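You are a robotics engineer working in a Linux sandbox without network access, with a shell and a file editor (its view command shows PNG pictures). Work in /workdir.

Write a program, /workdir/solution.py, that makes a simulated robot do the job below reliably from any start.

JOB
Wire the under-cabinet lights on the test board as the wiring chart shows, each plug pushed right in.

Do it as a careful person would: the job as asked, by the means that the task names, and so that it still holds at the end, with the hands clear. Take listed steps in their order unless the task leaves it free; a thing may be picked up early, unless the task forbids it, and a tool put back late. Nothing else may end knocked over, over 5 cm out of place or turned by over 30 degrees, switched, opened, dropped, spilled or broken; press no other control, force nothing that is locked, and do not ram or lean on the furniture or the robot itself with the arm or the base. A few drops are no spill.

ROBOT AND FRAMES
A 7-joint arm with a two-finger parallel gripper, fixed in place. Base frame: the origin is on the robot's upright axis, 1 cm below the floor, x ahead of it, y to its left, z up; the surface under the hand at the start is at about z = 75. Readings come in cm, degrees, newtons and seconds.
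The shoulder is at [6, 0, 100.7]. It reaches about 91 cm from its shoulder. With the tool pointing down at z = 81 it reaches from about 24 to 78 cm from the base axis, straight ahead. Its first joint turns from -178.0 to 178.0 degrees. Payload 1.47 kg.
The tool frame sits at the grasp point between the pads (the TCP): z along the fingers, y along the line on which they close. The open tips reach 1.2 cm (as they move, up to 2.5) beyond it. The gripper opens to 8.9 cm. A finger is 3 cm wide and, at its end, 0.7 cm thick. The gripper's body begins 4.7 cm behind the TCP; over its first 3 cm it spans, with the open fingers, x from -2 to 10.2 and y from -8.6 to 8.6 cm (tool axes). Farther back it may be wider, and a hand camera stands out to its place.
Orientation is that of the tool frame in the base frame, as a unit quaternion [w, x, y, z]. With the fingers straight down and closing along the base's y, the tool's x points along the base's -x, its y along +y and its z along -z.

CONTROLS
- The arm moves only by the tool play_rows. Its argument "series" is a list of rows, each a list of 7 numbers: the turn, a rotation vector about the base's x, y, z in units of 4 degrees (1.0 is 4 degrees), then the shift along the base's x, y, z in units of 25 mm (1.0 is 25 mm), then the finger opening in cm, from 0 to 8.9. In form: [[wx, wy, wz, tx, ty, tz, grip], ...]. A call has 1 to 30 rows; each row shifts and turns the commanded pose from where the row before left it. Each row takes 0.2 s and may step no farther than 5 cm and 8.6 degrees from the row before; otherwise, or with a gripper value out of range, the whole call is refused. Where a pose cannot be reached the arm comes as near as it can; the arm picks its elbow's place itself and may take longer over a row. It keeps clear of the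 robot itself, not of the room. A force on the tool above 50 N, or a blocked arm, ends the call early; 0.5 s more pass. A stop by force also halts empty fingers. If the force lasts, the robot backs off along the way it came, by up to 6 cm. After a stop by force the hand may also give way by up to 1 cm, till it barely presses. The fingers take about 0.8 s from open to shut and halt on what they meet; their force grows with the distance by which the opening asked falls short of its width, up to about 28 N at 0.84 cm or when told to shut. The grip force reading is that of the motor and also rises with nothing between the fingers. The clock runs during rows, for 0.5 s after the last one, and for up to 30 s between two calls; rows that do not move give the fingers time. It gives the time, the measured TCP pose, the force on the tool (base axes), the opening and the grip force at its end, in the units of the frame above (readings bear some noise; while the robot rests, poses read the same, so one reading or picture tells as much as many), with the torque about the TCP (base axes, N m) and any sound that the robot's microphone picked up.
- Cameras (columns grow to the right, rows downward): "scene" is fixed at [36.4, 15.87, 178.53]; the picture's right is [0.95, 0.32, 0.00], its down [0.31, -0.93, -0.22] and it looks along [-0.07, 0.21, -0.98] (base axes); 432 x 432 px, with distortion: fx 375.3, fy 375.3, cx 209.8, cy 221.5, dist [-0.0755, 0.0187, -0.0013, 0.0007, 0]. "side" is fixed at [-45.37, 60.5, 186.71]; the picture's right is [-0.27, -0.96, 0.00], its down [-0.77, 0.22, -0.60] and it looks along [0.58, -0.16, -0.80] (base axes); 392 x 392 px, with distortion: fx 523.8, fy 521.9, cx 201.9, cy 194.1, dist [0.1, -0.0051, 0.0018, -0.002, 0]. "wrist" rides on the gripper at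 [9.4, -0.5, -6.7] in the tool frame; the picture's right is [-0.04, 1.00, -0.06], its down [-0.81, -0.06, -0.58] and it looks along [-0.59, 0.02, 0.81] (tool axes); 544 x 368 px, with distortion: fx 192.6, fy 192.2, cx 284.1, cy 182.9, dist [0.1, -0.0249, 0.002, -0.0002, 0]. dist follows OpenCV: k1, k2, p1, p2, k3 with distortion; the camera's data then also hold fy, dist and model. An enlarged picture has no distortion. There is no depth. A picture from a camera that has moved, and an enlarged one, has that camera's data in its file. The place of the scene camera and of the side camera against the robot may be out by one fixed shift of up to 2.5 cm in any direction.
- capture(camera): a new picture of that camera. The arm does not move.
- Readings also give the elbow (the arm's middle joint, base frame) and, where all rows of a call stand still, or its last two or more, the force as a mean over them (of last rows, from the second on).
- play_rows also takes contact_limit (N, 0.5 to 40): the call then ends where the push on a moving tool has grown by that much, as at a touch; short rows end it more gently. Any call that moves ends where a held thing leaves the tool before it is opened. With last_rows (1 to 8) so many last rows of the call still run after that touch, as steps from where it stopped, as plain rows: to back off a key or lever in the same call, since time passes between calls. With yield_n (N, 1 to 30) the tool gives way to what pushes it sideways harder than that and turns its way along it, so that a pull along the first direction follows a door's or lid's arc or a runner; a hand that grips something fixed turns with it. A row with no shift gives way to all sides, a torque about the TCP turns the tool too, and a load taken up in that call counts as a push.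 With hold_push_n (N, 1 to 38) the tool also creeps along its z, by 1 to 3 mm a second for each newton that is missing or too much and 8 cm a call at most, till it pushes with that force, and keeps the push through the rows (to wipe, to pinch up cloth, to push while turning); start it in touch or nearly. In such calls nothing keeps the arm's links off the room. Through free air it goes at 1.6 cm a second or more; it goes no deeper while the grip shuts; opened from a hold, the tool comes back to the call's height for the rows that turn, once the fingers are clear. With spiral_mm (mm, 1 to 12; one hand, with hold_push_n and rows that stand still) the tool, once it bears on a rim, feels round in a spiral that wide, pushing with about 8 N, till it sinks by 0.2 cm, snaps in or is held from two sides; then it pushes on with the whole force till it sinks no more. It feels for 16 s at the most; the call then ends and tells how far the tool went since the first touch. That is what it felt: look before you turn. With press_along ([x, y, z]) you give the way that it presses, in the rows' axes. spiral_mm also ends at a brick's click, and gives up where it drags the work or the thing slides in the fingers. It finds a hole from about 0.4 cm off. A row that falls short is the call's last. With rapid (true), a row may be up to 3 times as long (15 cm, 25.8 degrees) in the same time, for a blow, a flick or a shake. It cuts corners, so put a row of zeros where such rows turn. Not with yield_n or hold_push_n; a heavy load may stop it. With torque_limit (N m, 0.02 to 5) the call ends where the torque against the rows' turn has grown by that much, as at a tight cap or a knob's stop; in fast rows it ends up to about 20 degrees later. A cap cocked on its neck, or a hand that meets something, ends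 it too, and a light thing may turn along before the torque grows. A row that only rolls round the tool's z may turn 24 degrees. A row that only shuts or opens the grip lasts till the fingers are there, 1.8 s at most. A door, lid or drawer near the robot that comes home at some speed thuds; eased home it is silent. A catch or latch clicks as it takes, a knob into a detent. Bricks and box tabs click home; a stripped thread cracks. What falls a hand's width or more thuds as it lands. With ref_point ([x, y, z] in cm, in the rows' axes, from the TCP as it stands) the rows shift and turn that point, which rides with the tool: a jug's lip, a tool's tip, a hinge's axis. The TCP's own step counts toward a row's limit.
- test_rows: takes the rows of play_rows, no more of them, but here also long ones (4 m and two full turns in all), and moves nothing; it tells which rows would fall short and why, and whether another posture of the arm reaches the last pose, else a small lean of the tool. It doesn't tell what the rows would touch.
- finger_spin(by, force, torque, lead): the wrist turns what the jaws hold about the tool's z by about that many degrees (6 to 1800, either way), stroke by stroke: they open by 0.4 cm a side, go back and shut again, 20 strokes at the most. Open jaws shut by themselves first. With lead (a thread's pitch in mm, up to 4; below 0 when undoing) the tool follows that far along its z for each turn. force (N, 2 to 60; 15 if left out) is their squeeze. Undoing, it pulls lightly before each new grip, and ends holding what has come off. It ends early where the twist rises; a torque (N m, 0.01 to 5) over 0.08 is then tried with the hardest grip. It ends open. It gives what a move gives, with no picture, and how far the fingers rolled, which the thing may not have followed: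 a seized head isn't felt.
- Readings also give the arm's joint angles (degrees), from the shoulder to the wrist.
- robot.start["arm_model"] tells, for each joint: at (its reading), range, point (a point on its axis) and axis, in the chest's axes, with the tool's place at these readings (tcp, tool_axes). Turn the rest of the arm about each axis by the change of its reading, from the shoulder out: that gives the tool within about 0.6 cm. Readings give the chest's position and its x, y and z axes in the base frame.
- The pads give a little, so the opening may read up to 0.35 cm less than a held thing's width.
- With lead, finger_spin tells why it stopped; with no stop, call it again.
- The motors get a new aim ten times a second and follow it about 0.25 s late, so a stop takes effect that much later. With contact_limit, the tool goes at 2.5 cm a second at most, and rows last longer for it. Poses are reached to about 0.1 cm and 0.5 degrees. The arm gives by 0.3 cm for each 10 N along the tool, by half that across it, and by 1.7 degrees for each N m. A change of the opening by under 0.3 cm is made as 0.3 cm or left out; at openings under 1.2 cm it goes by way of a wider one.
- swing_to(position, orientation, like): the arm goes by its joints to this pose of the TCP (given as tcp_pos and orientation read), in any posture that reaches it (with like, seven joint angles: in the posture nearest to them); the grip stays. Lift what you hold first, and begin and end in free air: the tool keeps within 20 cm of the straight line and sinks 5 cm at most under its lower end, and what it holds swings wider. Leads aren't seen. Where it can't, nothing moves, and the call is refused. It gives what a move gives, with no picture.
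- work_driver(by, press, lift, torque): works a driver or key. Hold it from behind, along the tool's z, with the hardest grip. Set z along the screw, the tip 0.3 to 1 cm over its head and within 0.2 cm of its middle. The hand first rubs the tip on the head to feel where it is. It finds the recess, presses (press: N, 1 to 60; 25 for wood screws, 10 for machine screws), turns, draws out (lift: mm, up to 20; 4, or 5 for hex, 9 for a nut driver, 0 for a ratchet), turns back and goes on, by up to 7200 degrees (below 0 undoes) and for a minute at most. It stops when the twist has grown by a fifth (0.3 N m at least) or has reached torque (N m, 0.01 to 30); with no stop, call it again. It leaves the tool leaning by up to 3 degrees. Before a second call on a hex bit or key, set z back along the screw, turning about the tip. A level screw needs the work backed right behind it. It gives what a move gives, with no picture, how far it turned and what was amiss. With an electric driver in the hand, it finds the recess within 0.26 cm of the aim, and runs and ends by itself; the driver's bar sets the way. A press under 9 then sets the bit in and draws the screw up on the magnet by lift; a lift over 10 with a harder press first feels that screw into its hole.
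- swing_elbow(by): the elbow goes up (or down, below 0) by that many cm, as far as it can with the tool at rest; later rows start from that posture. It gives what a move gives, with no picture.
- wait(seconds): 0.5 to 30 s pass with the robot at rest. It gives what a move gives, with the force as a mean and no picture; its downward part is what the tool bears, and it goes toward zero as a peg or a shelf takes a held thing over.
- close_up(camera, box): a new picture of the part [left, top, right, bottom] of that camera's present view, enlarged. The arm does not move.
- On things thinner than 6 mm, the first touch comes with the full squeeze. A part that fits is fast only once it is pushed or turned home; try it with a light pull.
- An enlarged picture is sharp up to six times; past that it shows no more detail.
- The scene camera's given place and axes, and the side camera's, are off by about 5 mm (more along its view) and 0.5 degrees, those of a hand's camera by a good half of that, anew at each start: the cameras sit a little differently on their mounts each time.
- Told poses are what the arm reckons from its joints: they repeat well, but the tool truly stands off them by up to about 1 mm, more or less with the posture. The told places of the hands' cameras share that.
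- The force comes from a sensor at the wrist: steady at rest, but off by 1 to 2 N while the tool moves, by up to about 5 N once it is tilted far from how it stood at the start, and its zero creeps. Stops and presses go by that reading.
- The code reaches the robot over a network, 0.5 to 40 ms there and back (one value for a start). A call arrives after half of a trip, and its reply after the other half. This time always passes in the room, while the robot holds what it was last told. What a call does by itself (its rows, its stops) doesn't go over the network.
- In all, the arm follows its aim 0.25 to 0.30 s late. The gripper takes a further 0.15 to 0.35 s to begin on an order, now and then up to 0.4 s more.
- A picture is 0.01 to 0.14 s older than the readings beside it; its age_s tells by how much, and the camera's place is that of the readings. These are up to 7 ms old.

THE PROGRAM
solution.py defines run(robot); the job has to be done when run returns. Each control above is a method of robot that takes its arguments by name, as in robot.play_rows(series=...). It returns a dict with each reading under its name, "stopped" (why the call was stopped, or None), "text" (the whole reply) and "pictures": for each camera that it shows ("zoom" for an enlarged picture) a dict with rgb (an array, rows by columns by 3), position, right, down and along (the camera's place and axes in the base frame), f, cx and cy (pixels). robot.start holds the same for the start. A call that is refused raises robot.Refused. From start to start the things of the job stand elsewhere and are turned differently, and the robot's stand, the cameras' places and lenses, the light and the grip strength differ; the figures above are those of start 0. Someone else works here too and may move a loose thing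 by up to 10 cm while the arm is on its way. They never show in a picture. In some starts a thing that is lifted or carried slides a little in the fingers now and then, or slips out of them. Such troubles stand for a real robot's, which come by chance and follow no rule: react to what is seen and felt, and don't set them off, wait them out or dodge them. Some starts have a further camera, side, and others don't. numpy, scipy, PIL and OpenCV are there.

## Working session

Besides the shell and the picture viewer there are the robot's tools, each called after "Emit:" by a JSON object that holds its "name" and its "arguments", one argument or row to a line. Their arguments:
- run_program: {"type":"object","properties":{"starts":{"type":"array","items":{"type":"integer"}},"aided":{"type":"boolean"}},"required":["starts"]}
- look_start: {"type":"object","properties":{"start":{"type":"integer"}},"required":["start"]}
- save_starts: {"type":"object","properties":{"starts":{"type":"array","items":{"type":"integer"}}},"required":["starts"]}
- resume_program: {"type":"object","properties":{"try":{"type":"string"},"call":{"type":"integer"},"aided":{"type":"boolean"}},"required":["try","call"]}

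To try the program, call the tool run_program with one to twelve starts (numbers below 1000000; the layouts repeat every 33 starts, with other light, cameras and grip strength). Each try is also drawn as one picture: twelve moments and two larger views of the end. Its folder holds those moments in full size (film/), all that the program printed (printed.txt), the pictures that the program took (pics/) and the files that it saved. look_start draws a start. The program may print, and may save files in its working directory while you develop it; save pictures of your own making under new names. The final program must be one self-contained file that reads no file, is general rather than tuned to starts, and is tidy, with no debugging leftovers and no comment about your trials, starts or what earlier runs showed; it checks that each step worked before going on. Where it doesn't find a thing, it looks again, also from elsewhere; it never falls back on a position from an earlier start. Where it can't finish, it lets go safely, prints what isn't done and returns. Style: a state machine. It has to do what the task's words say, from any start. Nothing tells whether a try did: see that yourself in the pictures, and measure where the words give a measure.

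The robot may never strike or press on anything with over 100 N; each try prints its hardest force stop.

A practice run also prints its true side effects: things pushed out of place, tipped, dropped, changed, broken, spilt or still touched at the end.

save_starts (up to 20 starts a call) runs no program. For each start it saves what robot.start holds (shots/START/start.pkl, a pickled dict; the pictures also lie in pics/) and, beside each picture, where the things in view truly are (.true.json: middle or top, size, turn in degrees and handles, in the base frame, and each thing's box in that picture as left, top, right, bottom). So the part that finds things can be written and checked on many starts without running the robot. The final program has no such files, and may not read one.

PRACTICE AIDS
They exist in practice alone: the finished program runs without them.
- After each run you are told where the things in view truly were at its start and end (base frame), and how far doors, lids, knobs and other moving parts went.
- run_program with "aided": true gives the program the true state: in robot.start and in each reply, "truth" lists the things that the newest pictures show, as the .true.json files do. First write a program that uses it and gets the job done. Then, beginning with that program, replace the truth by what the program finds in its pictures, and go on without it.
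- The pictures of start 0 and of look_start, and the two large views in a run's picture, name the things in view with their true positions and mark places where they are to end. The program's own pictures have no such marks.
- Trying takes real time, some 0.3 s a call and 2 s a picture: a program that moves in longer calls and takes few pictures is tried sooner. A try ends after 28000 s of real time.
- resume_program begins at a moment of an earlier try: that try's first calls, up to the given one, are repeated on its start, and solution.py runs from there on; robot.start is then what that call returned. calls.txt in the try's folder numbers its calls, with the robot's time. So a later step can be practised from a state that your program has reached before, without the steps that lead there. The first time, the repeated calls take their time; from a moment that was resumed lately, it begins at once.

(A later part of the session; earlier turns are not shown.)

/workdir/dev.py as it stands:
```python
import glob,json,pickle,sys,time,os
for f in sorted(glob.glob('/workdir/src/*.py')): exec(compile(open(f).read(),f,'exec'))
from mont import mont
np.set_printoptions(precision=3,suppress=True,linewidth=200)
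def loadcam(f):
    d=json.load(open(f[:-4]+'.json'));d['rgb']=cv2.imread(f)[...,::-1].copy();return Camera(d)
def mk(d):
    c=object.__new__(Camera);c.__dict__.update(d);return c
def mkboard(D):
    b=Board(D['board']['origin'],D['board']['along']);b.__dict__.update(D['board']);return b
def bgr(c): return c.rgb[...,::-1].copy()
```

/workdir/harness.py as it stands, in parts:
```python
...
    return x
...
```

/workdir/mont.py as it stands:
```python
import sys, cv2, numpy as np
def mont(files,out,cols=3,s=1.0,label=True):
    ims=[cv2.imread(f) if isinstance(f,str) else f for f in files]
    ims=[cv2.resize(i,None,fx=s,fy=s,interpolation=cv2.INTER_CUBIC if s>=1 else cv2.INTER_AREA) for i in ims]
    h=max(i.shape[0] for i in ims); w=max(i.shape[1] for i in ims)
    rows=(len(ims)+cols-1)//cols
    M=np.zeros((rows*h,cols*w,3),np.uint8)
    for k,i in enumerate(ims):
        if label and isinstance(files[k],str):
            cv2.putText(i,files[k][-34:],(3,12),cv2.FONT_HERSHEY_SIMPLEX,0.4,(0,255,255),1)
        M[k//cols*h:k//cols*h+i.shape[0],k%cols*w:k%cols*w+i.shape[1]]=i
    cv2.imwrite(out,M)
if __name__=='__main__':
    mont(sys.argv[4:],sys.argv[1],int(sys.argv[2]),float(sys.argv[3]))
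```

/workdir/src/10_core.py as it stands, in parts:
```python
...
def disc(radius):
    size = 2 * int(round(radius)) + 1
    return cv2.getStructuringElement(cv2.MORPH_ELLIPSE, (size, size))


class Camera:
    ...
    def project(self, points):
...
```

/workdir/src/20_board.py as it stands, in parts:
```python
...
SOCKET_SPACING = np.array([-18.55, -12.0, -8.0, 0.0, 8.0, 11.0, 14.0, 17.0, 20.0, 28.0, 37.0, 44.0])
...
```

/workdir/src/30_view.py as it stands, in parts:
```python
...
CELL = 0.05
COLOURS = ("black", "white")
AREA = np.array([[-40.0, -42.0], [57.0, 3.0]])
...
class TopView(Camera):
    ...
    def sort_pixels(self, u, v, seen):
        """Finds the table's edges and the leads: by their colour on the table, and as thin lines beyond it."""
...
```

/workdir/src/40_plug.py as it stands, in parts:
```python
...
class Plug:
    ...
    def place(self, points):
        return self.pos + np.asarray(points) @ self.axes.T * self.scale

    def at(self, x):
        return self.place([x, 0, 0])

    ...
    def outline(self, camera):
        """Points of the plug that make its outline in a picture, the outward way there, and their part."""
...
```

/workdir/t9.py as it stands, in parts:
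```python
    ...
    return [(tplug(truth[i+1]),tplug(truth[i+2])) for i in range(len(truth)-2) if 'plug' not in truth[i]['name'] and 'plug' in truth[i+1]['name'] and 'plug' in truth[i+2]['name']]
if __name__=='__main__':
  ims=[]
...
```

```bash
        return "black" if socket in sum(FEED_LINKS, ()) else "white"

    def partner_of(self, socket):
        return next(a + b - socket for a, b in self.links[self.colour_of(socket)] if socket in (a, b))

    def plug_in(self, socket):
        return Plug(self.colour_of(socket), self.board.sockets[socket], bearing(self.board.inward), scale=self.scale)

    def rise(self, height=7.0):
        """Lifts the fingertips straight up to at least this height above the table."""
        hand = self.hand
        lack = self.table_z + height + tip_drop(hand.axes) - hand.pos[2]
        if lack > 0.1:
            hand.move(hand.pos + UP * lack, hand.axes, step=2.0)

    def setbacks_at(self, place, kind):
        return sum(k == kind and np.linalg.norm(p - place[:2]) < 1.0 for p, k in self.setbacks)

    def note_setback(self, place, kind):
        self.setbacks.append((place[:2], kind))
        return State.SURVEY

    def hold_pose(self, plug, pitch, roll=0.0):
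        """The tool's pose on a plug's body, with the fingers short of its front and of its underside."""
        axes = tool_axes(plug.heading, pitch)
        corner = axes @ [FINGER_HALF_WIDTH, 0, TIP_REACH]
        offset = -plug.heading * (corner @ plug.heading + FINGER_SETBACK)
        lowest = max(plug.at(-0.8 * BODY)[2] - BODY_HALF * plug.scale, self.table_z) + TIP_CLEARANCE
        offset[2] = lowest + tip_drop(axes) - plug.pos[2]
        return plug.pos + turn(plug.heading, roll) @ offset, turn(plug.heading, roll) @ axes

    def lean_for(self, plug, rolls=(0,)):
        """The least pitch and roll with which the hand reaches a plug, or None."""
        leans = sorted(itertools.product(range(0, 31, 2), rolls), key=lambda lean: lean[0] + 0.3 * abs(lean[1]))
        for lean in leans:
            pos, axes = self.hold_pose(plug, *lean)
            if self.hand.reaches(pos + plug.heading * 0.8, axes):
                return lean
        return None

    def socket_lean(self, socket):
        return self.lean_for(self.plug_in(socket), range(-20, 21, 5)) or (32, 0)

    def lower_onto(self, pos, axes, opening):
        """Lowers the open fingers to a pose, feeling their way; tells how far above it they came to rest."""
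        hand = self.hand
        hand.grip = opening
        above = np.append(pos[:2], max(pos[2] + 2, self.table_z + CARRY_HEIGHT + tip_drop(axes)))
        if not hand.travel(above + UP * 2, axes) or not hand.move(above, axes, rest=1):
            return np.inf
        if hand.move(pos + UP * 1.5, axes, step=0.5, contact_limit=4):
            hand.move(pos + UP * 1.3, axes, rest=1)
            if hand.move(pos, axes, step=0.15, contact_limit=3):
                return 0.0
        hand.play(hand.still(1))
        short = hand.pos[2] - pos[2]
        hand.move(pos + UP * (short + 0.08), axes, rest=1)
        return short

    def let_go(self):
        """Takes the strain off the fingers, opens them a little and lifts them clear."""
        hand = self.hand
        hand.move(hand.pos, hand.aim_axes, step=0.5, rest=1)
        hand.set_grip(max(hand.gap + 0.6, 1.3))
        self.held = None
        self.rise()

    def top_view(self, place):
        hand, board = self.hand, self.board
        u, v, height = SURVEY_PLACES[place % len(SURVEY_PLACES)]
        self.rise()
        self.look_from(board.point(u, v, self.table_z + height), tool_axes(board.inward, 16))
        hand.raise_elbow()
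        points = [board.point(a, b, self.table_z) for a in np.linspace(-36, 54, 40) for b in np.linspace(-40, 2, 20)]
        tiles = hand.tiles(points, 18 * height / hand.lens.focal[0])
        return TopView([corrected(tile, board.mount) for tile in tiles], board, self.table_z)

    # -- states: getting to know the place

    def find_board(self):
        hand = self.hand
        hand.grip = 2.2
        found = find_board(Camera(self.robot.start["pictures"]["scene"]))
        for swing in (-50, 100):
            if found is None:
                hand.move(SHOULDER + turn(UP, swing) @ (hand.pos - SHOULDER), turn(UP, swing) @ hand.axes)
                found = find_board(Camera(self.robot.capture(camera="scene")["pictures"]["scene"]))
        if found is None:
            return self.give_up("the test board was not found")
        board = Board(*found)
        for u, height in ((12, 42), (8, 48), (16, 48)):
            self.look_from(board.point(u, -8, board.origin[2] + height), tool_axes(board.inward, 25))
            hand.raise_elbow()
            found = find_board(hand.close_up(board.sockets[[0, 11]] + board.inward * 4, 10))
            if found is not None:
                board = Board(*found)
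                break
        self.board, self.table_z = board, board.origin[2] - SOCKET_HEIGHT
        return State.FIND_SOCKETS

    def find_sockets(self):
        hand, board = self.hand, self.board

        def visit(side, lean, groups, aside=6.5, back=11.5, height=13.5):
            eye = board.point(SOCKET_SPACING[sum(groups, [])].mean() - side * aside, -back, board.origin[2] + height)
            self.look_from(eye, turn(board.along, lean) @ tool_axes(turn(UP, side * 95) @ board.inward))
            board.add_views([hand.close_up(board.sockets[g], 1.0 if board.sightings else 2.3) for g in groups])

        for stop in SOCKET_TOUR:
            visit(*stop)
        for place in ((3, 10, 13), (8, 13, 13), (5, 9, 15)):
            for side in (-1, 1):
                for socket in board.unsure():
                    visit(side, 20, [[socket]], *place)
        if len({sighting[3] for sighting in board.sightings}) < len(board.sockets):
            return self.give_up("not all sockets were found")
        self.table_z = board.sockets[:, 2].mean() - SOCKET_HEIGHT
        return State.READ_CHART

    def read_chart(self):
        board, labels = self.board, dict.fromkeys(LIGHTS)
        for u, height in ((20, 38), (28, 30), (8, 30), (38, 25), (0, 25)):
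            unread = [socket for socket, label in labels.items() if label is None]
            if unread:
                self.look_from(board.point(u, -5, self.table_z + height), tool_axes(board.inward, 25))
                labels.update({s: read_label(self.close_up(label_place(board, s), 3), board, s) for s in unread})
        if any(label is None for label in labels.values()):
            return self.give_up("the letters on the lights could not be read")
        for u, v, height, lean in ((5, -10, 40, 20), (12, -8, 34, 25), (-5, -12, 43, 15), (15, -12, 42, 20)):
            self.look_from(board.point(u, v, self.table_z + height), turn(board.along, lean) @ tool_axes(-board.along))
            camera = self.close_up([chart_place(board, a, b) for a in (8, 34) for b in (3, 22)], 1)
            lights = read_chart(camera, board, list(labels.values()))
            if lights:
                self.links = {"black": FEED_LINKS, "white": list(zip(OUTLETS, lights))}
                return State.FEEL_TABLE
        return self.give_up("the wiring chart could not be read")

    def feel_table(self):
        hand, board = self.hand, self.board
        view = self.top_view(0)
        self.neutral = view.neutral
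        self.scale = np.median([plug.scale for _, plug in find_plugs(view, "white", 1.03, [])] or [1.0])
        room = cv2.distanceTransform(np.uint8(view.table & (sum(view.masks.values()) < 0.5)), cv2.DIST_L2, 5) * CELL
        spots = np.array([board.point(u, v, self.table_z) for u in range(-10, 36) for v in range(-20, -5)])
        axes = tool_axes(board.inward)
        spots = spots[[hand.reaches(spot + UP * TIP_REACH, axes) for spot in spots]]
        merit = np.minimum(sample(room, view.project(spots)[None])[0], 3.5) - 0.02 * np.linalg.norm(spots - board.sockets[5], axis=1)
        goal = spots[merit.argmax()] + UP * (TIP_REACH - 0.6)
        short = self.lower_onto(goal, axes, 1.7)
        if 0 < short < 1.2:
            self.table_z = goal[2] + short - TIP_REACH + 0.04
        return State.SURVEY

    # -- states: deciding

    def survey(self):
        self.rounds += 1
        view = self.view = self.top_view(self.doubts)
        for socket in list(self.seated):
            home, mask = self.plug_in(socket), view.masks[self.colour_of(socket)]
            if sample(mask, view.project(home.place(patch(np.linspace(-2.3, -1.2, 6), (-0.35, 0, 0.35))))[None]).mean() < 0.6:
                self.seated.remove(socket)
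                self.loose_fit.discard(socket)
        for colour in COLOURS:
            sockets = [socket for socket in self.seated if self.colour_of(socket) == colour]
            seated = [self.plug_in(socket) for socket in sockets]
            loose = [plug for _, plug in find_plugs(view, colour, self.scale, seated)][:2 * len(self.links[colour]) - len(seated)]
            self.plugs[colour] = list(zip(seated + loose, sockets + [None] * len(loose)))
            self.pairings[colour] = trace(view, colour, seated + loose, CABLE_LENGTH)
        return State.CHOOSE

    def miswired(self, colour, cables):
        """The sockets whose plugs are at odds with the chart if the cables run this way."""
        pairs = [(self.plugs[colour][a][1], self.plugs[colour][b][1]) for pair in cables for a, b in (pair, pair[::-1])]
        return [here for here, there in pairs if here is not None and there != self.partner_of(here)
                and (there is not None or self.partner_of(here) in self.seated)]

    def choose(self):
        self.leads, self.lead_plugs, beliefs = [], [], {}
        for colour in COLOURS:
            pairings = [(cost + 5 * bool(self.miswired(colour, cables)), cables) for cost, cables in self.pairings[colour]]
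            least, cables = min(pairings, key=lambda pairing: pairing[0])
            beliefs[colour] = [(np.exp((least - cost) / 2), c) for cost, c in pairings]
            for pair, cable in cables.items():
                plugs, sockets = zip(*(self.plugs[colour][i] for i in pair))
                line = np.vstack([plugs[0].at(BARREL), cable, plugs[1].at(BARREL)])[:, :2]
                self.leads.append(Lead(colour, points_at(line, np.linspace(0, run_along(line)[-1], NODES)), sockets))
                self.lead_plugs.append(pair)
        if self.rounds > MAX_ROUNDS:
            return self.give_up("the leads could not all be sorted out")
        wrong = [s for colour in COLOURS for s in self.miswired(colour, max(beliefs[colour], key=lambda b: b[0])[1])]
        if wrong:
            self.socket = max(wrong, key=self.seated.index)
            return self.look_again(2) or State.UNPLUG
        if self.loose_fit:
            self.socket = min(self.loose_fit)
            return State.PRESS_HOME
        if len(self.seated) == len(self.board.sockets):
            return State.FINISH

        def risk(index, end, socket):
            colour, number = self.leads[index].colour, self.lead_plugs[index][end]
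            wanted = self.partner_of(socket) if self.partner_of(socket) in self.seated else None
            right = [weight for weight, cables in beliefs[colour] for a, b in cables
                     if number in (a, b) and self.plugs[colour][a + b - number][1] == wanted]
            return 1 - sum(right) / sum(weight for weight, _ in beliefs[colour])

        def first_cost(index, end, socket):
            front = self.leads[index].pose(end)[0]
            return 25 * risk(index, end, socket) + 2 * self.setbacks_at(front, "pick") + 3 * self.setbacks_at(front, "pull")

        known = {socket for lead in self.leads for socket in lead.sockets}
        open_links = {colour: [link for link in links if all(s in known or s not in self.seated for s in link)]
                      for colour, links in self.links.items()}
        moves = plan_moves(self.leads, self.board, open_links, first_cost)
        if not moves:
            return self.look_again(4) or self.give_up("not all leads were found")
        if (risk(*moves[0]) > 0.1 or len(self.leads) < 6) and self.look_again(1):
            return State.SURVEY
        self.doubts = 0
        index, end, self.socket = moves[0]
        self.move = index, end
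        self.plug = self.plugs[self.leads[index].colour][self.lead_plugs[index][end]][0]
        trouble = hindrance(self.leads, index, end) + BLOCKED * (self.setbacks_at(self.plug.pos, "pick") - self.setbacks_at(self.plug.pos, "pull"))
        return State.PULL_FREE if trouble >= BLOCKED or self.lean_for(self.plug) is None else State.INSPECT

    def look_again(self, times):
        if self.doubts < times:
            self.doubts += 1
            return State.SURVEY
        return None

    # -- states: handling a lead

    def pull_free(self):
        """Draws a plug that cannot be taken where it lies into the open, by its own cable."""
        hand, board, (index, end) = self.hand, self.board, self.move
        lead, options = self.leads[index], []
        for node in range(5, 19):
            front, heading = lead.pose(end, node)
            held = Lead.nodes(end)[node:node + 4]
            spot, axes = np.append(lead.line[held].mean(0), self.table_z + TIP_REACH + 0.06), tool_axes(heading)
            if hand.reaches(spot, axes) and self.room_at(spot) > 0.5:
                options.append((hindrance(self.leads, index, end, node) + 0.12 * node + 3 * self.setbacks_at(spot, "cable"), held, spot, axes))
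        plans = []
        for cost, held, spot, axes in sorted(options, key=lambda option: option[0])[:3]:
            for distance, angle in itertools.product((3, 5, 7, 10), (-80, -50, -25, 0, 25, 50, 80)):
                shift = -distance * turn(UP, angle) @ axes[:, 0]
                moved = lead.dragged(held, lead.line[held] + shift[:2])
                front, heading = moved.pose(end)
                plug = Plug(lead.colour, np.append(front, self.table_z + BODY_HALF), bearing(heading))
                lean = self.lean_for(plug)
                trouble = hindrance(self.leads[:index] + [moved] + self.leads[index + 1:], index, end)
                trouble += (0.08 * lean[0] if lean else 6) + 2 * max(0, 3 - self.room_at(plug.middle))
                trouble += 0.1 * sum(self.room_at(point) < 0 for point in moved.line[8:-8])
                if hand.reaches(spot + shift, axes) and self.room_at(spot + shift) > 1:
                    plans.append((cost + trouble + 0.05 * distance + 0.008 * abs(angle), spot, axes, shift))
        if plans:
            _, spot, axes, shift = min(plans, key=lambda plan: plan[0])
            if self.lower_onto(spot, axes, 1.5) < 0.45:
                hand.set_grip(0)
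                hand.move(hand.pos + UP * 0.4, axes)
                hand.move(hand.pos + shift, axes, step=0.5, contact_limit=5)
                self.let_go()
            self.note_setback(spot, "cable")
        return self.note_setback(self.plug.pos, "pull")

    def room_at(self, point):
        """How far a point lies inside the free part of the table."""
        u, v = self.board.flat(np.append(point[:2], 0))
        left, right, near = self.view.edges
        return min(u - left, right - u, v - near, -1.5 - v)

    def inspect(self):
        """Measures the chosen plug from two sides."""
        plug, views = self.plug, []
        axes = tool_axes(plug.heading, 5)
        for side in (-8, 8):
            self.look_from(plug.middle + UP * 16 + plug.heading * 3 + axes[:, 1] * side, axes)
            camera = self.close_up(plug.middle, 3.5)
            views.append((camera, [close_masks(camera, self.neutral)[plug.colour]] * 2))
        guess = Plug(plug.colour, plug.pos, plug.yaw, scale=self.scale)
        lift = unit(self.view.pos - plug.pos)
        fits = [fit_plug(guess, [1, 1, 0.6, 0.5, 0.2, 1, 0.015], views, [0.4, 0.3, 0.2, 0.12, 0.08, 0.08],
                         Plug(plug.colour, plug.pos + lift * height, plug.yaw, 0, roll, self.scale))
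                for roll in (-0.5, 0, 0.5) for height in (0, 0.5, 1.1)]
        fitted, share = max(fits, key=lambda fit: fit[1])
        self.share = share
        if share < 0.35:
            return self.note_setback(plug.pos, "pick")
        self.plug = fitted
        return State.PICK_UP

    def pick_up(self):
        hand, plug = self.hand, self.plug
        pitch = max(self.socket_lean(self.socket)[0] + np.degrees(plug.tilt), (self.lean_for(plug) or [30])[0])
        width = 2 * BODY_HALF * self.scale
        pos, axes = self.hold_pose(plug, pitch)
        if self.lower_onto(pos, axes, width * (1 + 0.35 * abs(np.sin(2 * plug.roll))) + 0.55) > 0.35 - 0.01 * pitch:
            return self.note_setback(plug.pos, "pick")
        hand.set_grip(0)
        if not -0.2 < hand.gap - width < 0.15:
            self.let_go()
            return self.note_setback(plug.pos, "pick")
        frame = hand.axes * [1, -1, -1]
        self.held = Plug(plug.colour, (plug.pos - hand.pos) @ frame * [1, 0, 1], 0.0,
                         np.arcsin(plug.axes[:, 0] @ frame[:, 2]), scale=self.scale)
        return State.CARRY

    def holding_pose(self, front, heading, roll=0.0):
        """The tool's pose that puts the held plug level, with its body's front at this point."""
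        axes = turn(heading, roll) @ tool_axes(heading, -np.degrees(self.held.tilt))
        return front - axes * [1, -1, -1] @ (self.held.pos * [1, 0, 1]), axes

    def still_holding(self):
        return self.hand.gap > 2 * BODY_HALF * self.scale - 0.25

    def carry(self):
        hand, board = self.hand, self.board
        front = np.append((board.sockets[self.socket] - board.inward * 2.0)[:2], self.table_z + CARRY_HEIGHT)
        pos, axes = self.holding_pose(front, board.inward, self.socket_lean(self.socket)[1])
        arrived = (hand.move(np.append(hand.pos[:2], pos[2]), step=0.5, contact_limit=5)
                   and hand.travel(pos, axes, step=0.5, contact_limit=6))
        if not self.still_holding():
            self.let_go()
            return State.SURVEY
        return State.INSERT if arrived else State.LAY_DOWN

    def look_at_held(self):
        """Measures how the plug sits in the fingers."""
        hand = self.hand
        hand.play(hand.still(1))
        frame = hand.axes * [1, -1, -1]
        camera = self.close_up(hand.pos + frame @ self.held.at(-1.0), 2.4)
        camera = camera.placed((camera.pos - hand.pos) @ frame, camera.axes @ frame)
        mask = np.minimum(sum(close_masks(camera, self.neutral).values()), 1)
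        return fit_plug(self.held, [0.2, 0.1, 0.1, 0.01, 0.05, 0.01, 0.005], [(camera, [mask, mask])], [0.3, 0.2, 0.12, 0.08])

    def push(self, seat):
        """Pushes the held plug toward the tool's pose `seat`; tells whether it snapped in and how far it stayed short."""
        hand, inward = self.hand, self.board.inward
        zero, snapped = hand.force, False
        for _ in range(14):
            load = hand.force - zero
            sideways = load - (load @ inward) * inward
            moved = hand.move(hand.aim_pos + inward * 0.3 + sideways * 0.015, rest=1)
            snapped |= "snap" in hand.reading["text"]
            push, short = (zero - hand.force) @ inward, (seat - hand.pos) @ inward
            on_rim = push > 9 and short > BARREL * self.scale - 0.25
            if not moved or on_rim or push > (16 if snapped else MAX_PUSH) or short < -0.6:
                break
        return snapped, short

    def insert(self):
        hand, board, socket = self.hand, self.board, self.socket
        self.seen = self.look_at_held()
        seat, axes = self.holding_pose(board.sockets[socket], board.inward, self.socket_lean(socket)[1])
        for up, aside in ((0, 0), (0.25, 0), (-0.25, 0), (0, 0.25), (0, -0.25), (0.5, 0), (-0.5, 0)):
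            ready = seat + UP * up + board.along * aside - board.inward * (BARREL * self.scale + 0.3)
            if not hand.move(ready - board.inward * 0.2, axes, step=0.5, contact_limit=6):
                return State.LAY_DOWN
            hand.move(ready, axes, rest=2)
            snapped, short = self.push(seat)
            if snapped or short < BARREL * self.scale - 0.3:
                self.seated.append(socket)
                if not snapped:
                    self.loose_fit.add(socket)
                self.let_go()
                return State.SURVEY
            hand.move(ready - board.inward * 0.2, axes, step=0.5, rest=1)
        return State.LAY_DOWN

    def grip_seated(self, setback):
        plug = self.plug_in(self.socket)
        seat, axes = self.hold_pose(plug, *self.socket_lean(self.socket))
        seat = seat - UP * 0.5
        if self.lower_onto(seat - plug.heading * setback, axes, 2.0) > 0.5:
            return None
        self.hand.set_grip(0)
        frame = self.hand.axes * [1, -1, -1]
        self.held = Plug(plug.colour, (plug.pos - self.hand.pos) @ frame, 0.0, np.arcsin(plug.heading @ frame[:, 2]), scale=self.scale)
        return seat

    def press_home(self):
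        seat = self.grip_seated(0.7)
        self.presses[self.socket] = self.presses.get(self.socket, 0) + 1
        if seat is not None and self.push(seat - self.board.inward * 0.7)[0] or self.presses[self.socket] >= 2:
            self.loose_fit.discard(self.socket)
        self.let_go()
        return State.SURVEY

    def unplug(self):
        hand = self.hand
        self.doubts = 0
        if self.grip_seated(0.0) is None:
            return State.SURVEY
        hand.move(hand.pos - self.board.inward * 3, step=0.3)
        if not self.still_holding():
            self.let_go()
            return State.SURVEY
        self.seated.remove(self.socket)
        self.loose_fit.discard(self.socket)
        return State.LAY_DOWN

    def lay_down(self):
        """Puts the held plug on a free spot of the table nearby."""
        hand, board = self.hand, self.board
        here = board.flat(hand.pos)
        spots = [board.point(here[0] + du, v, self.table_z + BODY_HALF + 0.3) for du in range(-8, 9, 2) for v in range(-20, -5, 2)]
        spot = min(spots, key=lambda s: max(lead.hindrance(s[:2], board.inward[:2]) for lead in self.leads)
                   + 0.1 * np.linalg.norm(s - hand.pos) + 2 * max(0, 4 - self.room_at(s)))
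        pos, axes = self.holding_pose(spot, board.inward)
        pos[2] = max(pos[2], self.table_z + TIP_CLEARANCE + tip_drop(axes))
        self.rise(CARRY_HEIGHT - BODY_HALF)
        hand.travel(np.append(pos[:2], hand.pos[2]), axes, step=0.5, contact_limit=6)
        hand.move(np.append(hand.pos[:2], pos[2]), step=0.4, contact_limit=4)
        self.let_go()
        return State.SURVEY

    def finish(self):
        if self.held is not None:
            self.let_go()
        if self.table_z is not None:
            self.rise(15)
        if self.problem:
            print(f"Not done: {self.problem}; {len(set(self.seated) - self.loose_fit)} of 12 plugs are in.")
        else:
            print("All six leads are plugged in as the chart shows.")


def run(robot):
    Job(robot).run()
E
cat > harness.py <<'E'

# ======== development harness (not part of the solution)
import pickle as _pk, time as _tm, os as _os, traceback as _tb
_LOG=open('log.txt','w'); np.set_printoptions(precision=2,suppress=True,linewidth=220)
def _log(*a): print(*a,file=_LOG,flush=True)
_SKIP=('time','tcp_pos','orientation','wrist_force','wrist_torque','finger_gap','finger_force','joint angles','elbow','chest position','chest axes',"joints allow a turn about the tool's z of")
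class _Proxy:
    def __init__(s,robot): s.r=robot;s.start=robot.start;s.Refused=robot.Refused;s.n=0;s.job=None;s.truth=[]
    def __getattr__(s,name):
        def call(**k):
            r=getattr(s.r,name)(**k);s.n+=1;j=s.job
            if name=='close_up':
                if r.get('truth'): s.truth.append(r['truth'])
            elif j is not None and j.links is not None and 'tcp_pos' in r:
                b=j.board;F=np.array([b.along,b.inward,UP]);p=np.array(r['tcp_pos'])
                ex=[l[:110] for l in r['text'].split('\n') if l.split(':')[0] not in _SKIP and 'mean force' not in l]
                _log('   ',s.n,r['time'],np.append(b.flat(p),p[2]-j.table_z),'F',np.round(F@r['wrist_force'],1),'g',r['finger_gap'],r['finger_force'],*ex,*([np.round(r['joint angles'])] if 'reach' in r['text'] else []))
            return r
        return call
def _plain(x):
    if isinstance(x,(Plug,Lead,Board,Camera)): return ('__obj__',type(x).__name__,{k:_plain(v) for k,v in x.__dict__.items() if k not in ('sightings','rgb','masks','light','table','shown','tape')})
    if isinstance(x,dict): return {k:_plain(v) for k,v in x.items()}
    if isinstance(x,(list,tuple)): return type(x)(_plain(v) for v in x)
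    return x
def _unplain(x):
    if isinstance(x,tuple) and len(x)==3 and isinstance(x[0],str) and x[0]=='__obj__':
        o=object.__new__(globals()[x[1]]);o.__dict__.update(_unplain(x[2]));return o
    if isinstance(x,dict): return {k:_unplain(v) for k,v in x.items()}
    if isinstance(x,(list,tuple)): return type(x)(_unplain(v) for v in x)
    return x
def run(robot):
    px=_Proxy(robot);state=State.FIND_BOARD
    if RESUME:
        px.start=_pk.load(open(f'/workdir/runs/{RESUME[0]}/start.pkl','rb'));px.n=RESUME[1]
    _pk.dump(px.start,open('start.pkl','wb'))
    job=px.job=Job(px)
    if RESUME:
        S=_pk.load(open(f'/workdir/runs/{RESUME[0]}/states.pkl','rb'));S=[s for s in S if s['n']==RESUME[1]][0]
        job.__dict__.update(_unplain(S['job']));state=State[S['state']];h=job.hand;h.reading=robot.start;h.aim_pos,h.aim_axes,h.grip=S['hand']
    states=[];seq=[];shots=[]
    cu=job.close_up
    def close_up(*a):
        c=cu(*a);shots.append((px.n,_plain(c),job.hand.pos,job.hand.axes,px.truth[-1] if px.truth else None));return c
    job.close_up=close_up
    try:
        while state is not None:
            states.append(dict(n=px.n,state=state.name,job=_plain({k:(set(v) if isinstance(v,set) else v) for k,v in job.__dict__.items() if k not in ('robot','hand','close_up')}),hand=(job.hand.aim_pos,job.hand.aim_axes,job.hand.grip),truth=px.truth,shots=shots))
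            px.truth=[];shots=[];t0=_tm.process_time();was=state
            _log(px.n,state.name,'socket',job.socket,'t',job.hand.reading['time'])
            state=job.step(state) if hasattr(job,'step') else getattr(job,state.value)()
            seq.append({'SURVEY':' s','CHOOSE':'','PULL_FREE':'F','INSPECT':'i','PICK_UP':'p','CARRY':'c','INSERT':f'{job.socket}','PRESS_HOME':'H','UNPLUG':'U','LAY_DOWN':'L'}.get(was.name,'' if was.name[:4] in ('FIND','READ','FEEL','FINI') else was.name))
            b=job.board
            if was.name=='FIND_SOCKETS': _log('  =',b.unsure(),np.bincount([s[3] for s in b.sightings]),b.misses.max(),b.flat(SHOULDER),job.table_z)
            if was.name=='FEEL_TABLE': _log('  =',job.table_z,job.scale,job.links,[job.socket_lean(s) for s in range(12)])
            if was.name=='SURVEY':
                cv2.imwrite(f'top{px.n:04d}.jpg',job.view.rgb[...,::-1],[cv2.IMWRITE_JPEG_QUALITY,95,cv2.IMWRITE_JPEG_SAMPLING_FACTOR,cv2.IMWRITE_JPEG_SAMPLING_FACTOR_444])
                _log('  =',job.seated,[(len(job.plugs[c]),len(job.pairings[c][0][1]),np.round([p[0] for p in job.pairings[c][:3]],1)) for c in COLOURS],'cpu',round(_tm.process_time()-t0,1))
            if was.name=='CHOOSE' and state.name in ('INSPECT','PULL_FREE'): _log('  =',job.move,b.flat(job.plug.pos),'hind',round(hindrance(job.leads,*job.move),1),'cpu',round(_tm.process_time()-t0,1))
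            if was.name=='INSPECT': _log('  =',b.flat(job.plug.pos),round(job.plug.pos[2]-job.table_z,2),np.degrees([wrapped(job.plug.yaw-bearing(b.inward)),job.plug.tilt,job.plug.roll]),'share',round(getattr(job,'share',0),2))
            if was.name=='PICK_UP' and job.held: _log('  =',job.held.pos,np.degrees(job.held.tilt))
            if was.name=='INSERT' and hasattr(job,'seen'): _log('  =',job.seen[0].pos,np.degrees(job.seen[0].tilt),job.seen[1])
            if job.rounds>STOP_ROUNDS: break
    except Exception: print(_tb.format_exc()[-700:])
    states.append(dict(n=px.n,state='END',job=_plain({k:v for k,v in job.__dict__.items() if k not in ('robot','hand','close_up')}),truth=px.truth,shots=shots))
    _pk.dump(states,open('states.pkl','wb'));print(''.join(seq))
E
cat > build.sh <<'E'
#!/bin/bash
# build.sh [rounds] [try call]  -> development build ; build.sh final
cd /workdir
if [ "$1" = final ]; then cat src/*.py > solution.py; else
R=None; [ -n "$2" ] && R="('$2',$3)"
( cat src/*.py harness.py; echo "RESUME=$R"; echo "STOP_ROUNDS=${1:-30}" ) > solution.py; fi
python3 -m py_compile solution.py && wc -l solution.py
E
chmod +x build.sh && ./build.sh 20
```

```text
1595 solution.py
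```

Emit:
{"name": "run_program", "arguments": {
  "starts": [18,33,17],
  "aided": true
}}

```text
start 18: the program ran to its end; ended at 643 s after 676 calls; force stops 0; side effects: none; picture: runs/013_start18/film.png
truly, at the start (base frame, cm): black lead middle [-0.1, 68.1, 74.4]; black lead plug middle [2.9, 78.4, 74.7], turned -34.0 degrees; black lead plug middle [9.5, 74.8, 74.7], turned -44.0 degrees; black lead middle [14.4, 54.8, 74.4]; black lead plug middle [13.3, 63.6, 74.7], turned -22.0 degrees; black lead plug middle [19.4, 66.5, 74.7], turned -18.0 degrees; white lead middle [24.6, 46.2, 74.4]; white lead plug middle [30.4, 55.6, 74.7], turned -46.0 degrees; white lead plug middle [36.7, 49.0, 74.7], turned -65.0 degrees; white lead middle [31.0, 33.4, 74.4]; white lead plug middle [37.2, 44.1, 74.7], turned -38.0 degrees; white lead plug middle [37.5, 38.7, 74.7], turned -29.0 degrees; white lead middle [43.1, 30.4, 74.4]; white lead plug middle [49.2, 36.3, 74.7], turned -76.0 degrees; white lead plug middle [53.6, 36.6, 74.7], turned -44.0 degrees; white lead middle [46.1, 20.7, 74.4]
truly, at the end (base frame, cm): black lead middle [11.8, 63.8, 75.8]; black lead plug middle [16.1, 73.9, 77.2], turned -42.0 degrees; black lead plug middle [20.9, 69.6, 77.2], turned -42.0 degrees; black lead middle [24.3, 55.4, 76.2]; black lead plug middle [35.6, 56.2, 77.2], turned -43.0 degrees; black lead plug middle [24.1, 66.7, 77.2], turned -42.0 degrees; white lead middle [27.6, 49.3, 75.5]; white lead plug middle [29.9, 61.4, 77.2], turned -42.0 degrees; white lead plug middle [40.2, 52.0, 77.2], turned -42.0 degrees; white lead middle [37.8, 40.9, 75.7]; white lead plug middle [37.9, 54.0, 77.2], turned -42.0 degrees; white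 lead plug middle [50.6, 42.6, 77.2], turned -43.0 degrees; white lead middle [44.3, 35.4, 75.7]; white lead plug middle [42.5, 49.8, 77.2], turned -41.0 degrees; white lead plug middle [57.3, 36.6, 77.2], turned -42.0 degrees; white lead middle [46.8, 34.0, 76.4]
All six leads are plugged in as the chart shows.
 sipc3 sipc2 sipc9 sipc11 sipc4 sipc8 sipc6 sipc1 sipc0 sipc5 sipc7 sipc10 s

start 33: the program ran to its end; ended at 781 s after 791 calls; force stops 0; side effects: none; picture: runs/013_start33/film.png
truly, at the start (base frame, cm): black lead middle [0.3, 55.9, 75.2]; black lead plug middle [7.2, 66.1, 75.5], turned -57.0 degrees; black lead plug middle [10.6, 57.4, 75.5], turned -59.0 degrees; black lead middle [19.5, 37.6, 75.2]; black lead plug middle [20.2, 47.6, 75.5], turned -56.0 degrees; black lead plug middle [27.6, 46.0, 75.5], turned -6.0 degrees; white lead middle [34.4, 38.0, 75.3]; white lead plug middle [35.3, 49.5, 75.5], turned -23.0 degrees; white lead plug middle [41.9, 46.6, 75.6], turned -22.0 degrees; white lead middle [37.6, 37.7, 75.4]; white lead plug middle [45.2, 40.9, 75.7], turned -117.0 degrees; white lead plug middle [48.5, 39.3, 75.5], turned -65.0 degrees; white lead middle [36.5, 29.2, 75.5]; white lead plug middle [46.1, 32.7, 75.6], turned -100.0 degrees; white lead plug middle [47.5, 28.6, 75.5], turned -70.0 degrees; white lead middle [50.0, 20.2, 75.2]
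truly, at the end (base frame, cm): black lead middle [19.9, 58.0, 76.4]; black lead plug middle [22.9, 68.6, 78.0], turned -39.0 degrees; black lead plug middle [28.1, 64.5, 78.0], turned -39.0 degrees; black lead middle [23.3, 49.6, 75.9]; black lead plug middle [31.3, 61.9, 78.0], turned -39.0 degrees; black lead plug middle [32.3, 47.5, 75.5], turned -46.0 degrees; white lead middle [40.3, 43.6, 76.4]; white lead plug middle [37.5, 56.9, 78.0], turned -38.0 degrees; white lead plug middle [48.3, 48.0, 77.9], turned -39.0 degrees; white lead middle [56.4, 32.2, 76.9]; white lead plug middle [52.9, 44.3, 78.0], turned -40.0 degrees; white lead plug middle [72.0, 29.7, 78.0], turned -41.0 degrees; white lead middle [46.3, 36.8, 76.5]; white lead plug middle [46.0, 49.9, 78.0], turned -39.0 degrees; white lead plug middle [59.3, 39.3, 78.0], turned -39.0 degrees; white lead middle [60.8, 20.7, 75.8]
 sipc8 sipc10 sipc1 sipc0 s sipc3 s sipc2 s sipc11 s sipc6L s sipc6 s sipc5 s sipc9 s sF s

start 17: the program ran to its end; ended at 797 s after 758 calls; force stops 0; side effects: none; picture: runs/013_start17/film.png
truly, at the start (base frame, cm): black lead middle [18.0, 61.5, 73.5]; black lead plug middle [26.3, 64.7, 73.8], turned -59.0 degrees; black lead plug middle [27.7, 66.6, 73.8], turned -81.0 degrees; black lead middle [22.4, 44.6, 73.7]; black lead plug middle [27.7, 56.8, 73.8], turned -32.0 degrees; black lead plug middle [30.6, 47.0, 73.9], turned -66.0 degrees; white lead middle [32.0, 44.9, 73.6]; white lead plug middle [41.8, 51.2, 73.8], turned -76.0 degrees; white lead plug middle [43.5, 44.2, 73.8], turned -77.0 degrees; white lead middle [44.8, 25.6, 73.4]; white lead plug middle [53.6, 34.4, 73.8], turned -60.0 degrees; white lead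 plug middle [52.5, 28.3, 73.8], turned -35.0 degrees; white lead middle [47.5, 21.6, 73.6]; white lead plug middle [55.1, 33.0, 73.8], turned -48.0 degrees; white lead plug middle [57.2, 21.7, 73.8], turned -36.0 degrees; white lead middle [58.3, -1.8, 73.4]
truly, at the end (base frame, cm): black lead middle [7.2, 53.9, 73.4]; black lead plug middle [15.2, 57.5, 73.8], turned -68.0 degrees; black lead plug middle [16.9, 59.4, 73.8], turned -72.0 degrees; black lead middle [41.5, 41.3, 74.7]; black lead plug middle [43.2, 54.6, 76.3], turned -51.0 degrees; black lead plug middle [52.9, 42.4, 76.3], turned -52.0 degrees; white lead middle [44.2, 36.3, 74.6]; white lead plug middle [48.1, 48.4, 76.3], turned -51.0 degrees; white lead plug middle [56.8, 37.5, 76.2], turned -52.0 degrees; white lead middle [52.4, 27.2, 74.7]; white lead plug middle [54.9, 39.9, 76.3], turned -51.0 degrees; white lead plug middle [65.5, 26.5, 76.3], turned -51.0 degrees; white lead middle [57.2, 21.5, 74.7]; white lead plug middle [58.8, 35.0, 76.3], turned -51.0 degrees; white lead plug middle [71.2, 19.6, 76.3], turned -52.0 degrees; white lead middle [62.6, 17.6, 76.8]
 sipc6 sipc10 sipc3 sipc11 sipc4 sipc2 sF sF sipc5 sipc7 sipc8 sipc9 sF sF s sF s s sF s s
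```

```bash
cd /workdir && wc -l src/*.py | tail -9 && cat > rv.py <<'E'
from dev import *
import dev
exec(open('/workdir/harness.py').read().split('def _plain')[1].split('def run(')[0].join(['def _plain','']))
COLS=[(0,0,255),(0,170,0),(255,0,0),(255,0,255),(0,160,255),(200,200,0)]
def load(run):
    S=pickle.load(open(f'/workdir/runs/{run}/states.pkl','rb'))
    for s in S: s['job']=_unplain(s['job']);s['shots']=_unplain(s['shots'])
    return S
def shot(run,sh):
    c=sh[1];c.rgb=cv2.imread(f'/workdir/runs/{run}/pics/{sh[0]:03d}_zoom.png')[...,::-1].copy();return c
def draw(c,p,im=None,col=(0,255,0)):
    im=bgr(c) if im is None else im
    pts,n,_=p.outline(c)
    for q in c.project(p.place(pts)): cv2.circle(im,tuple(np.int32(np.round(q*16))),14,col,-1,cv2.LINE_AA,4)
    return im
def topview(run,s):
    j=s['job'];T=j['view'];T.rgb=cv2.imread(f"/workdir/runs/{run}/top{s['n']:04d}.jpg")[...,::-1].copy();return T
def redo(run,s):
    T=topview(run,s);board=s['job']['board']
    u, v = np.meshgrid(AREA[0, 0] + np.arange(T.size[0]) * CELL, AREA[1, 1] - np.arange(T.size[1]) * CELL)
    faces = np.interp(np.arange(T.size[0]), *T.project(board.sockets).T)
    T.shown = (np.arange(T.size[1])[:, None] > faces + 0.5 / CELL) | (u < SOCKET_SPACING[0] - 12)
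    T.sort_pixels(u,v,cv2.dilate(T.rgb.max(2),disc(3))>1);return T
def annotated(run,s,nxt=None,lines=True):
    T=topview(run,s);im=bgr(T);j=s['job']
    for c in COLOURS:
        if lines:
            for k,l in enumerate(j['pairings'][c][0][1].values()): cv2.polylines(im,[np.int32(T.project(l))],False,COLS[k],2)
        for p,so in j['plugs'][c]:
            if so is None: cv2.arrowedLine(im,*map(tuple,np.int32(T.project([p.at(-2.5),p.at(0)]))),(255,128,0),2)
    if nxt and nxt['state'] in ('INSPECT','PULL_FREE'): cv2.circle(im,tuple(np.int32(T.project(nxt['job']['plug'].middle))),50,(0,0,255),2)
    cv2.putText(im,f"{s['n']} {nxt['state'] if nxt else ''} {nxt['job']['socket'] if nxt else ''}",(150,760),0,1.6,(0,0,255),4)
    return im[:780]
if __name__=='__main__':
    run=sys.argv[1];S=load(run);I=[i for i,s in enumerate(S) if i and S[i-1]['state']=='SURVEY']
    sel=[I[int(k)] for k in sys.argv[2].split(',')] if len(sys.argv)>2 else I
    n=len(sel);cols=1 if n==1 else 2 if n<=6 else 3 if n<=15 else 4
    mont([annotated(run,S[i],S[i+1] if i+1<len(S) else None) for i in sel],'v/a.png',cols,min(0.8,0.95/cols))
E
python3 rv.py 013_start33 0,2,4,7,9,11,13,15,16,17,19,20; grep -A0 -E "^  = \[[0-9, ]*\] \[\(" runs/013_start33/log.txt | cut -c1-150 | sed 's/array//g'
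```

```text
  275 src/10_core.py
  178 src/20_board.py
   65 src/25_chart.py
   78 src/30_view.py
  161 src/40_plug.py
  155 src/50_trace.py
  116 src/60_plan.py
  500 src/70_job.py
 1528 total
  = [] [(4, 2, ([22.5, 48.2, 65.8])), (8, 4, ([32. , 34.5, 44.2]))] cpu 9.8
--
  = [8] [(4, 2, ([22.7, 46.4, 66. ])), (8, 4, ([29.4, 39.7, 48.4]))] cpu 8.8
--
  = [8, 10] [(4, 2, ([22.7, 46.8, 66.1])), (8, 4, ([30.5, 39.7, 49.1]))] cpu 7.6
--
  = [8, 10, 1] [(4, 2, ([20.8, 64.3, 74.2])), (8, 4, ([32.1, 41.8, 51.6]))] cpu 9.2
--
  = [8, 10, 1] [(3, 1, ([ 63.5, 106.3])), (8, 4, ([31.2, 42.1, 50.3]))] cpu 7.1
--
  = [8, 10, 1] [(3, 1, ([56.4, 99.5])), (8, 4, ([28.9, 38. , 48. ]))] cpu 6.6
--
  = [8, 10, 1, 3] [(3, 1, ([ 64.6, 106.8])), (8, 4, ([30.7, 49.2, 59.7]))] cpu 6.5
--
  = [8, 10, 1, 3] [(3, 1, ([ 57.2, 101.3])), (8, 4, ([29.2, 47.9, 55.4]))] cpu 6.0
--
  = [8, 10, 1, 3, 2] [(3, 1, ([ 56.1,  57.2, 103.9])), (8, 4, ([32. , 50.8, 60.2]))] cpu 6.0
--
  = [8, 10, 1, 3, 2] [(2, 0, ([86.6])), (8, 4, ([33.3, 52. , 61. ]))] cpu 6.3
--
  = [8, 10, 1, 3, 2, 11] [(3, 1, ([56.6, 59.4, 87. ])), (8, 4, ([32.6, 44.2, 69.5]))] cpu 7.5
--
  = [8, 10, 1, 3, 2, 11] [(3, 1, ([48.9, 51.4, 77.7])), (8, 4, ([37.6, 51.6, 74.1]))] cpu 7.0
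--
  = [8, 10, 1, 3, 2, 11] [(3, 1, ([56.3, 59.4, 86.2])), (8, 4, ([40.2, 53.7, 56.3]))] cpu 7.8
--
  = [8, 10, 1, 3, 2, 11] [(3, 1, ([48.4, 51. , 78.2])), (8, 4, ([42.6, 56.5, 56.8]))] cpu 7.7
--
  = [8, 10, 1, 3, 2, 11, 6] [(3, 1, ([56.9, 59. , 87. ])), (8, 4, ([40.2, 42.7, 51.6]))] cpu 6.8
--
  = [8, 10, 1, 3, 2, 11, 6] [(3, 1, ([48. , 50.8, 76.4])), (8, 4, ([46.9, 48.2, 60.7]))] cpu 6.5
--
  = [8, 10, 1, 3, 2, 11, 6, 5] [(3, 1, ([56.9, 59.7, 87. ])), (8, 4, ([46.8, 50.4, 60.6]))] cpu 8.2
--
  = [8, 10, 1, 3, 2, 11, 6, 5] [(3, 1, ([48.2, 50.5, 79.6])), (8, 4, ([39.1, 40. , 50.9]))] cpu 8.3
--
  = [8, 10, 1, 3, 2, 11, 6, 5, 9] [(3, 1, ([56.6, 59.5, 88.8])), (8, 4, ([40.2, 42. , 51.5]))] cpu 8.1
--
  = [8, 10, 1, 3, 2, 11, 6, 5, 9] [(3, 1, ([47.8, 50.5, 77.5])), (8, 4, ([46.1, 46.1, 58.3]))] cpu 7.2
--
  = [8, 10, 1, 3, 2, 11, 6, 5, 9] [(3, 1, ([56.1, 59. , 86.2])), (8, 4, ([44.5, 46.9, 58.3]))] cpu 8.0
```

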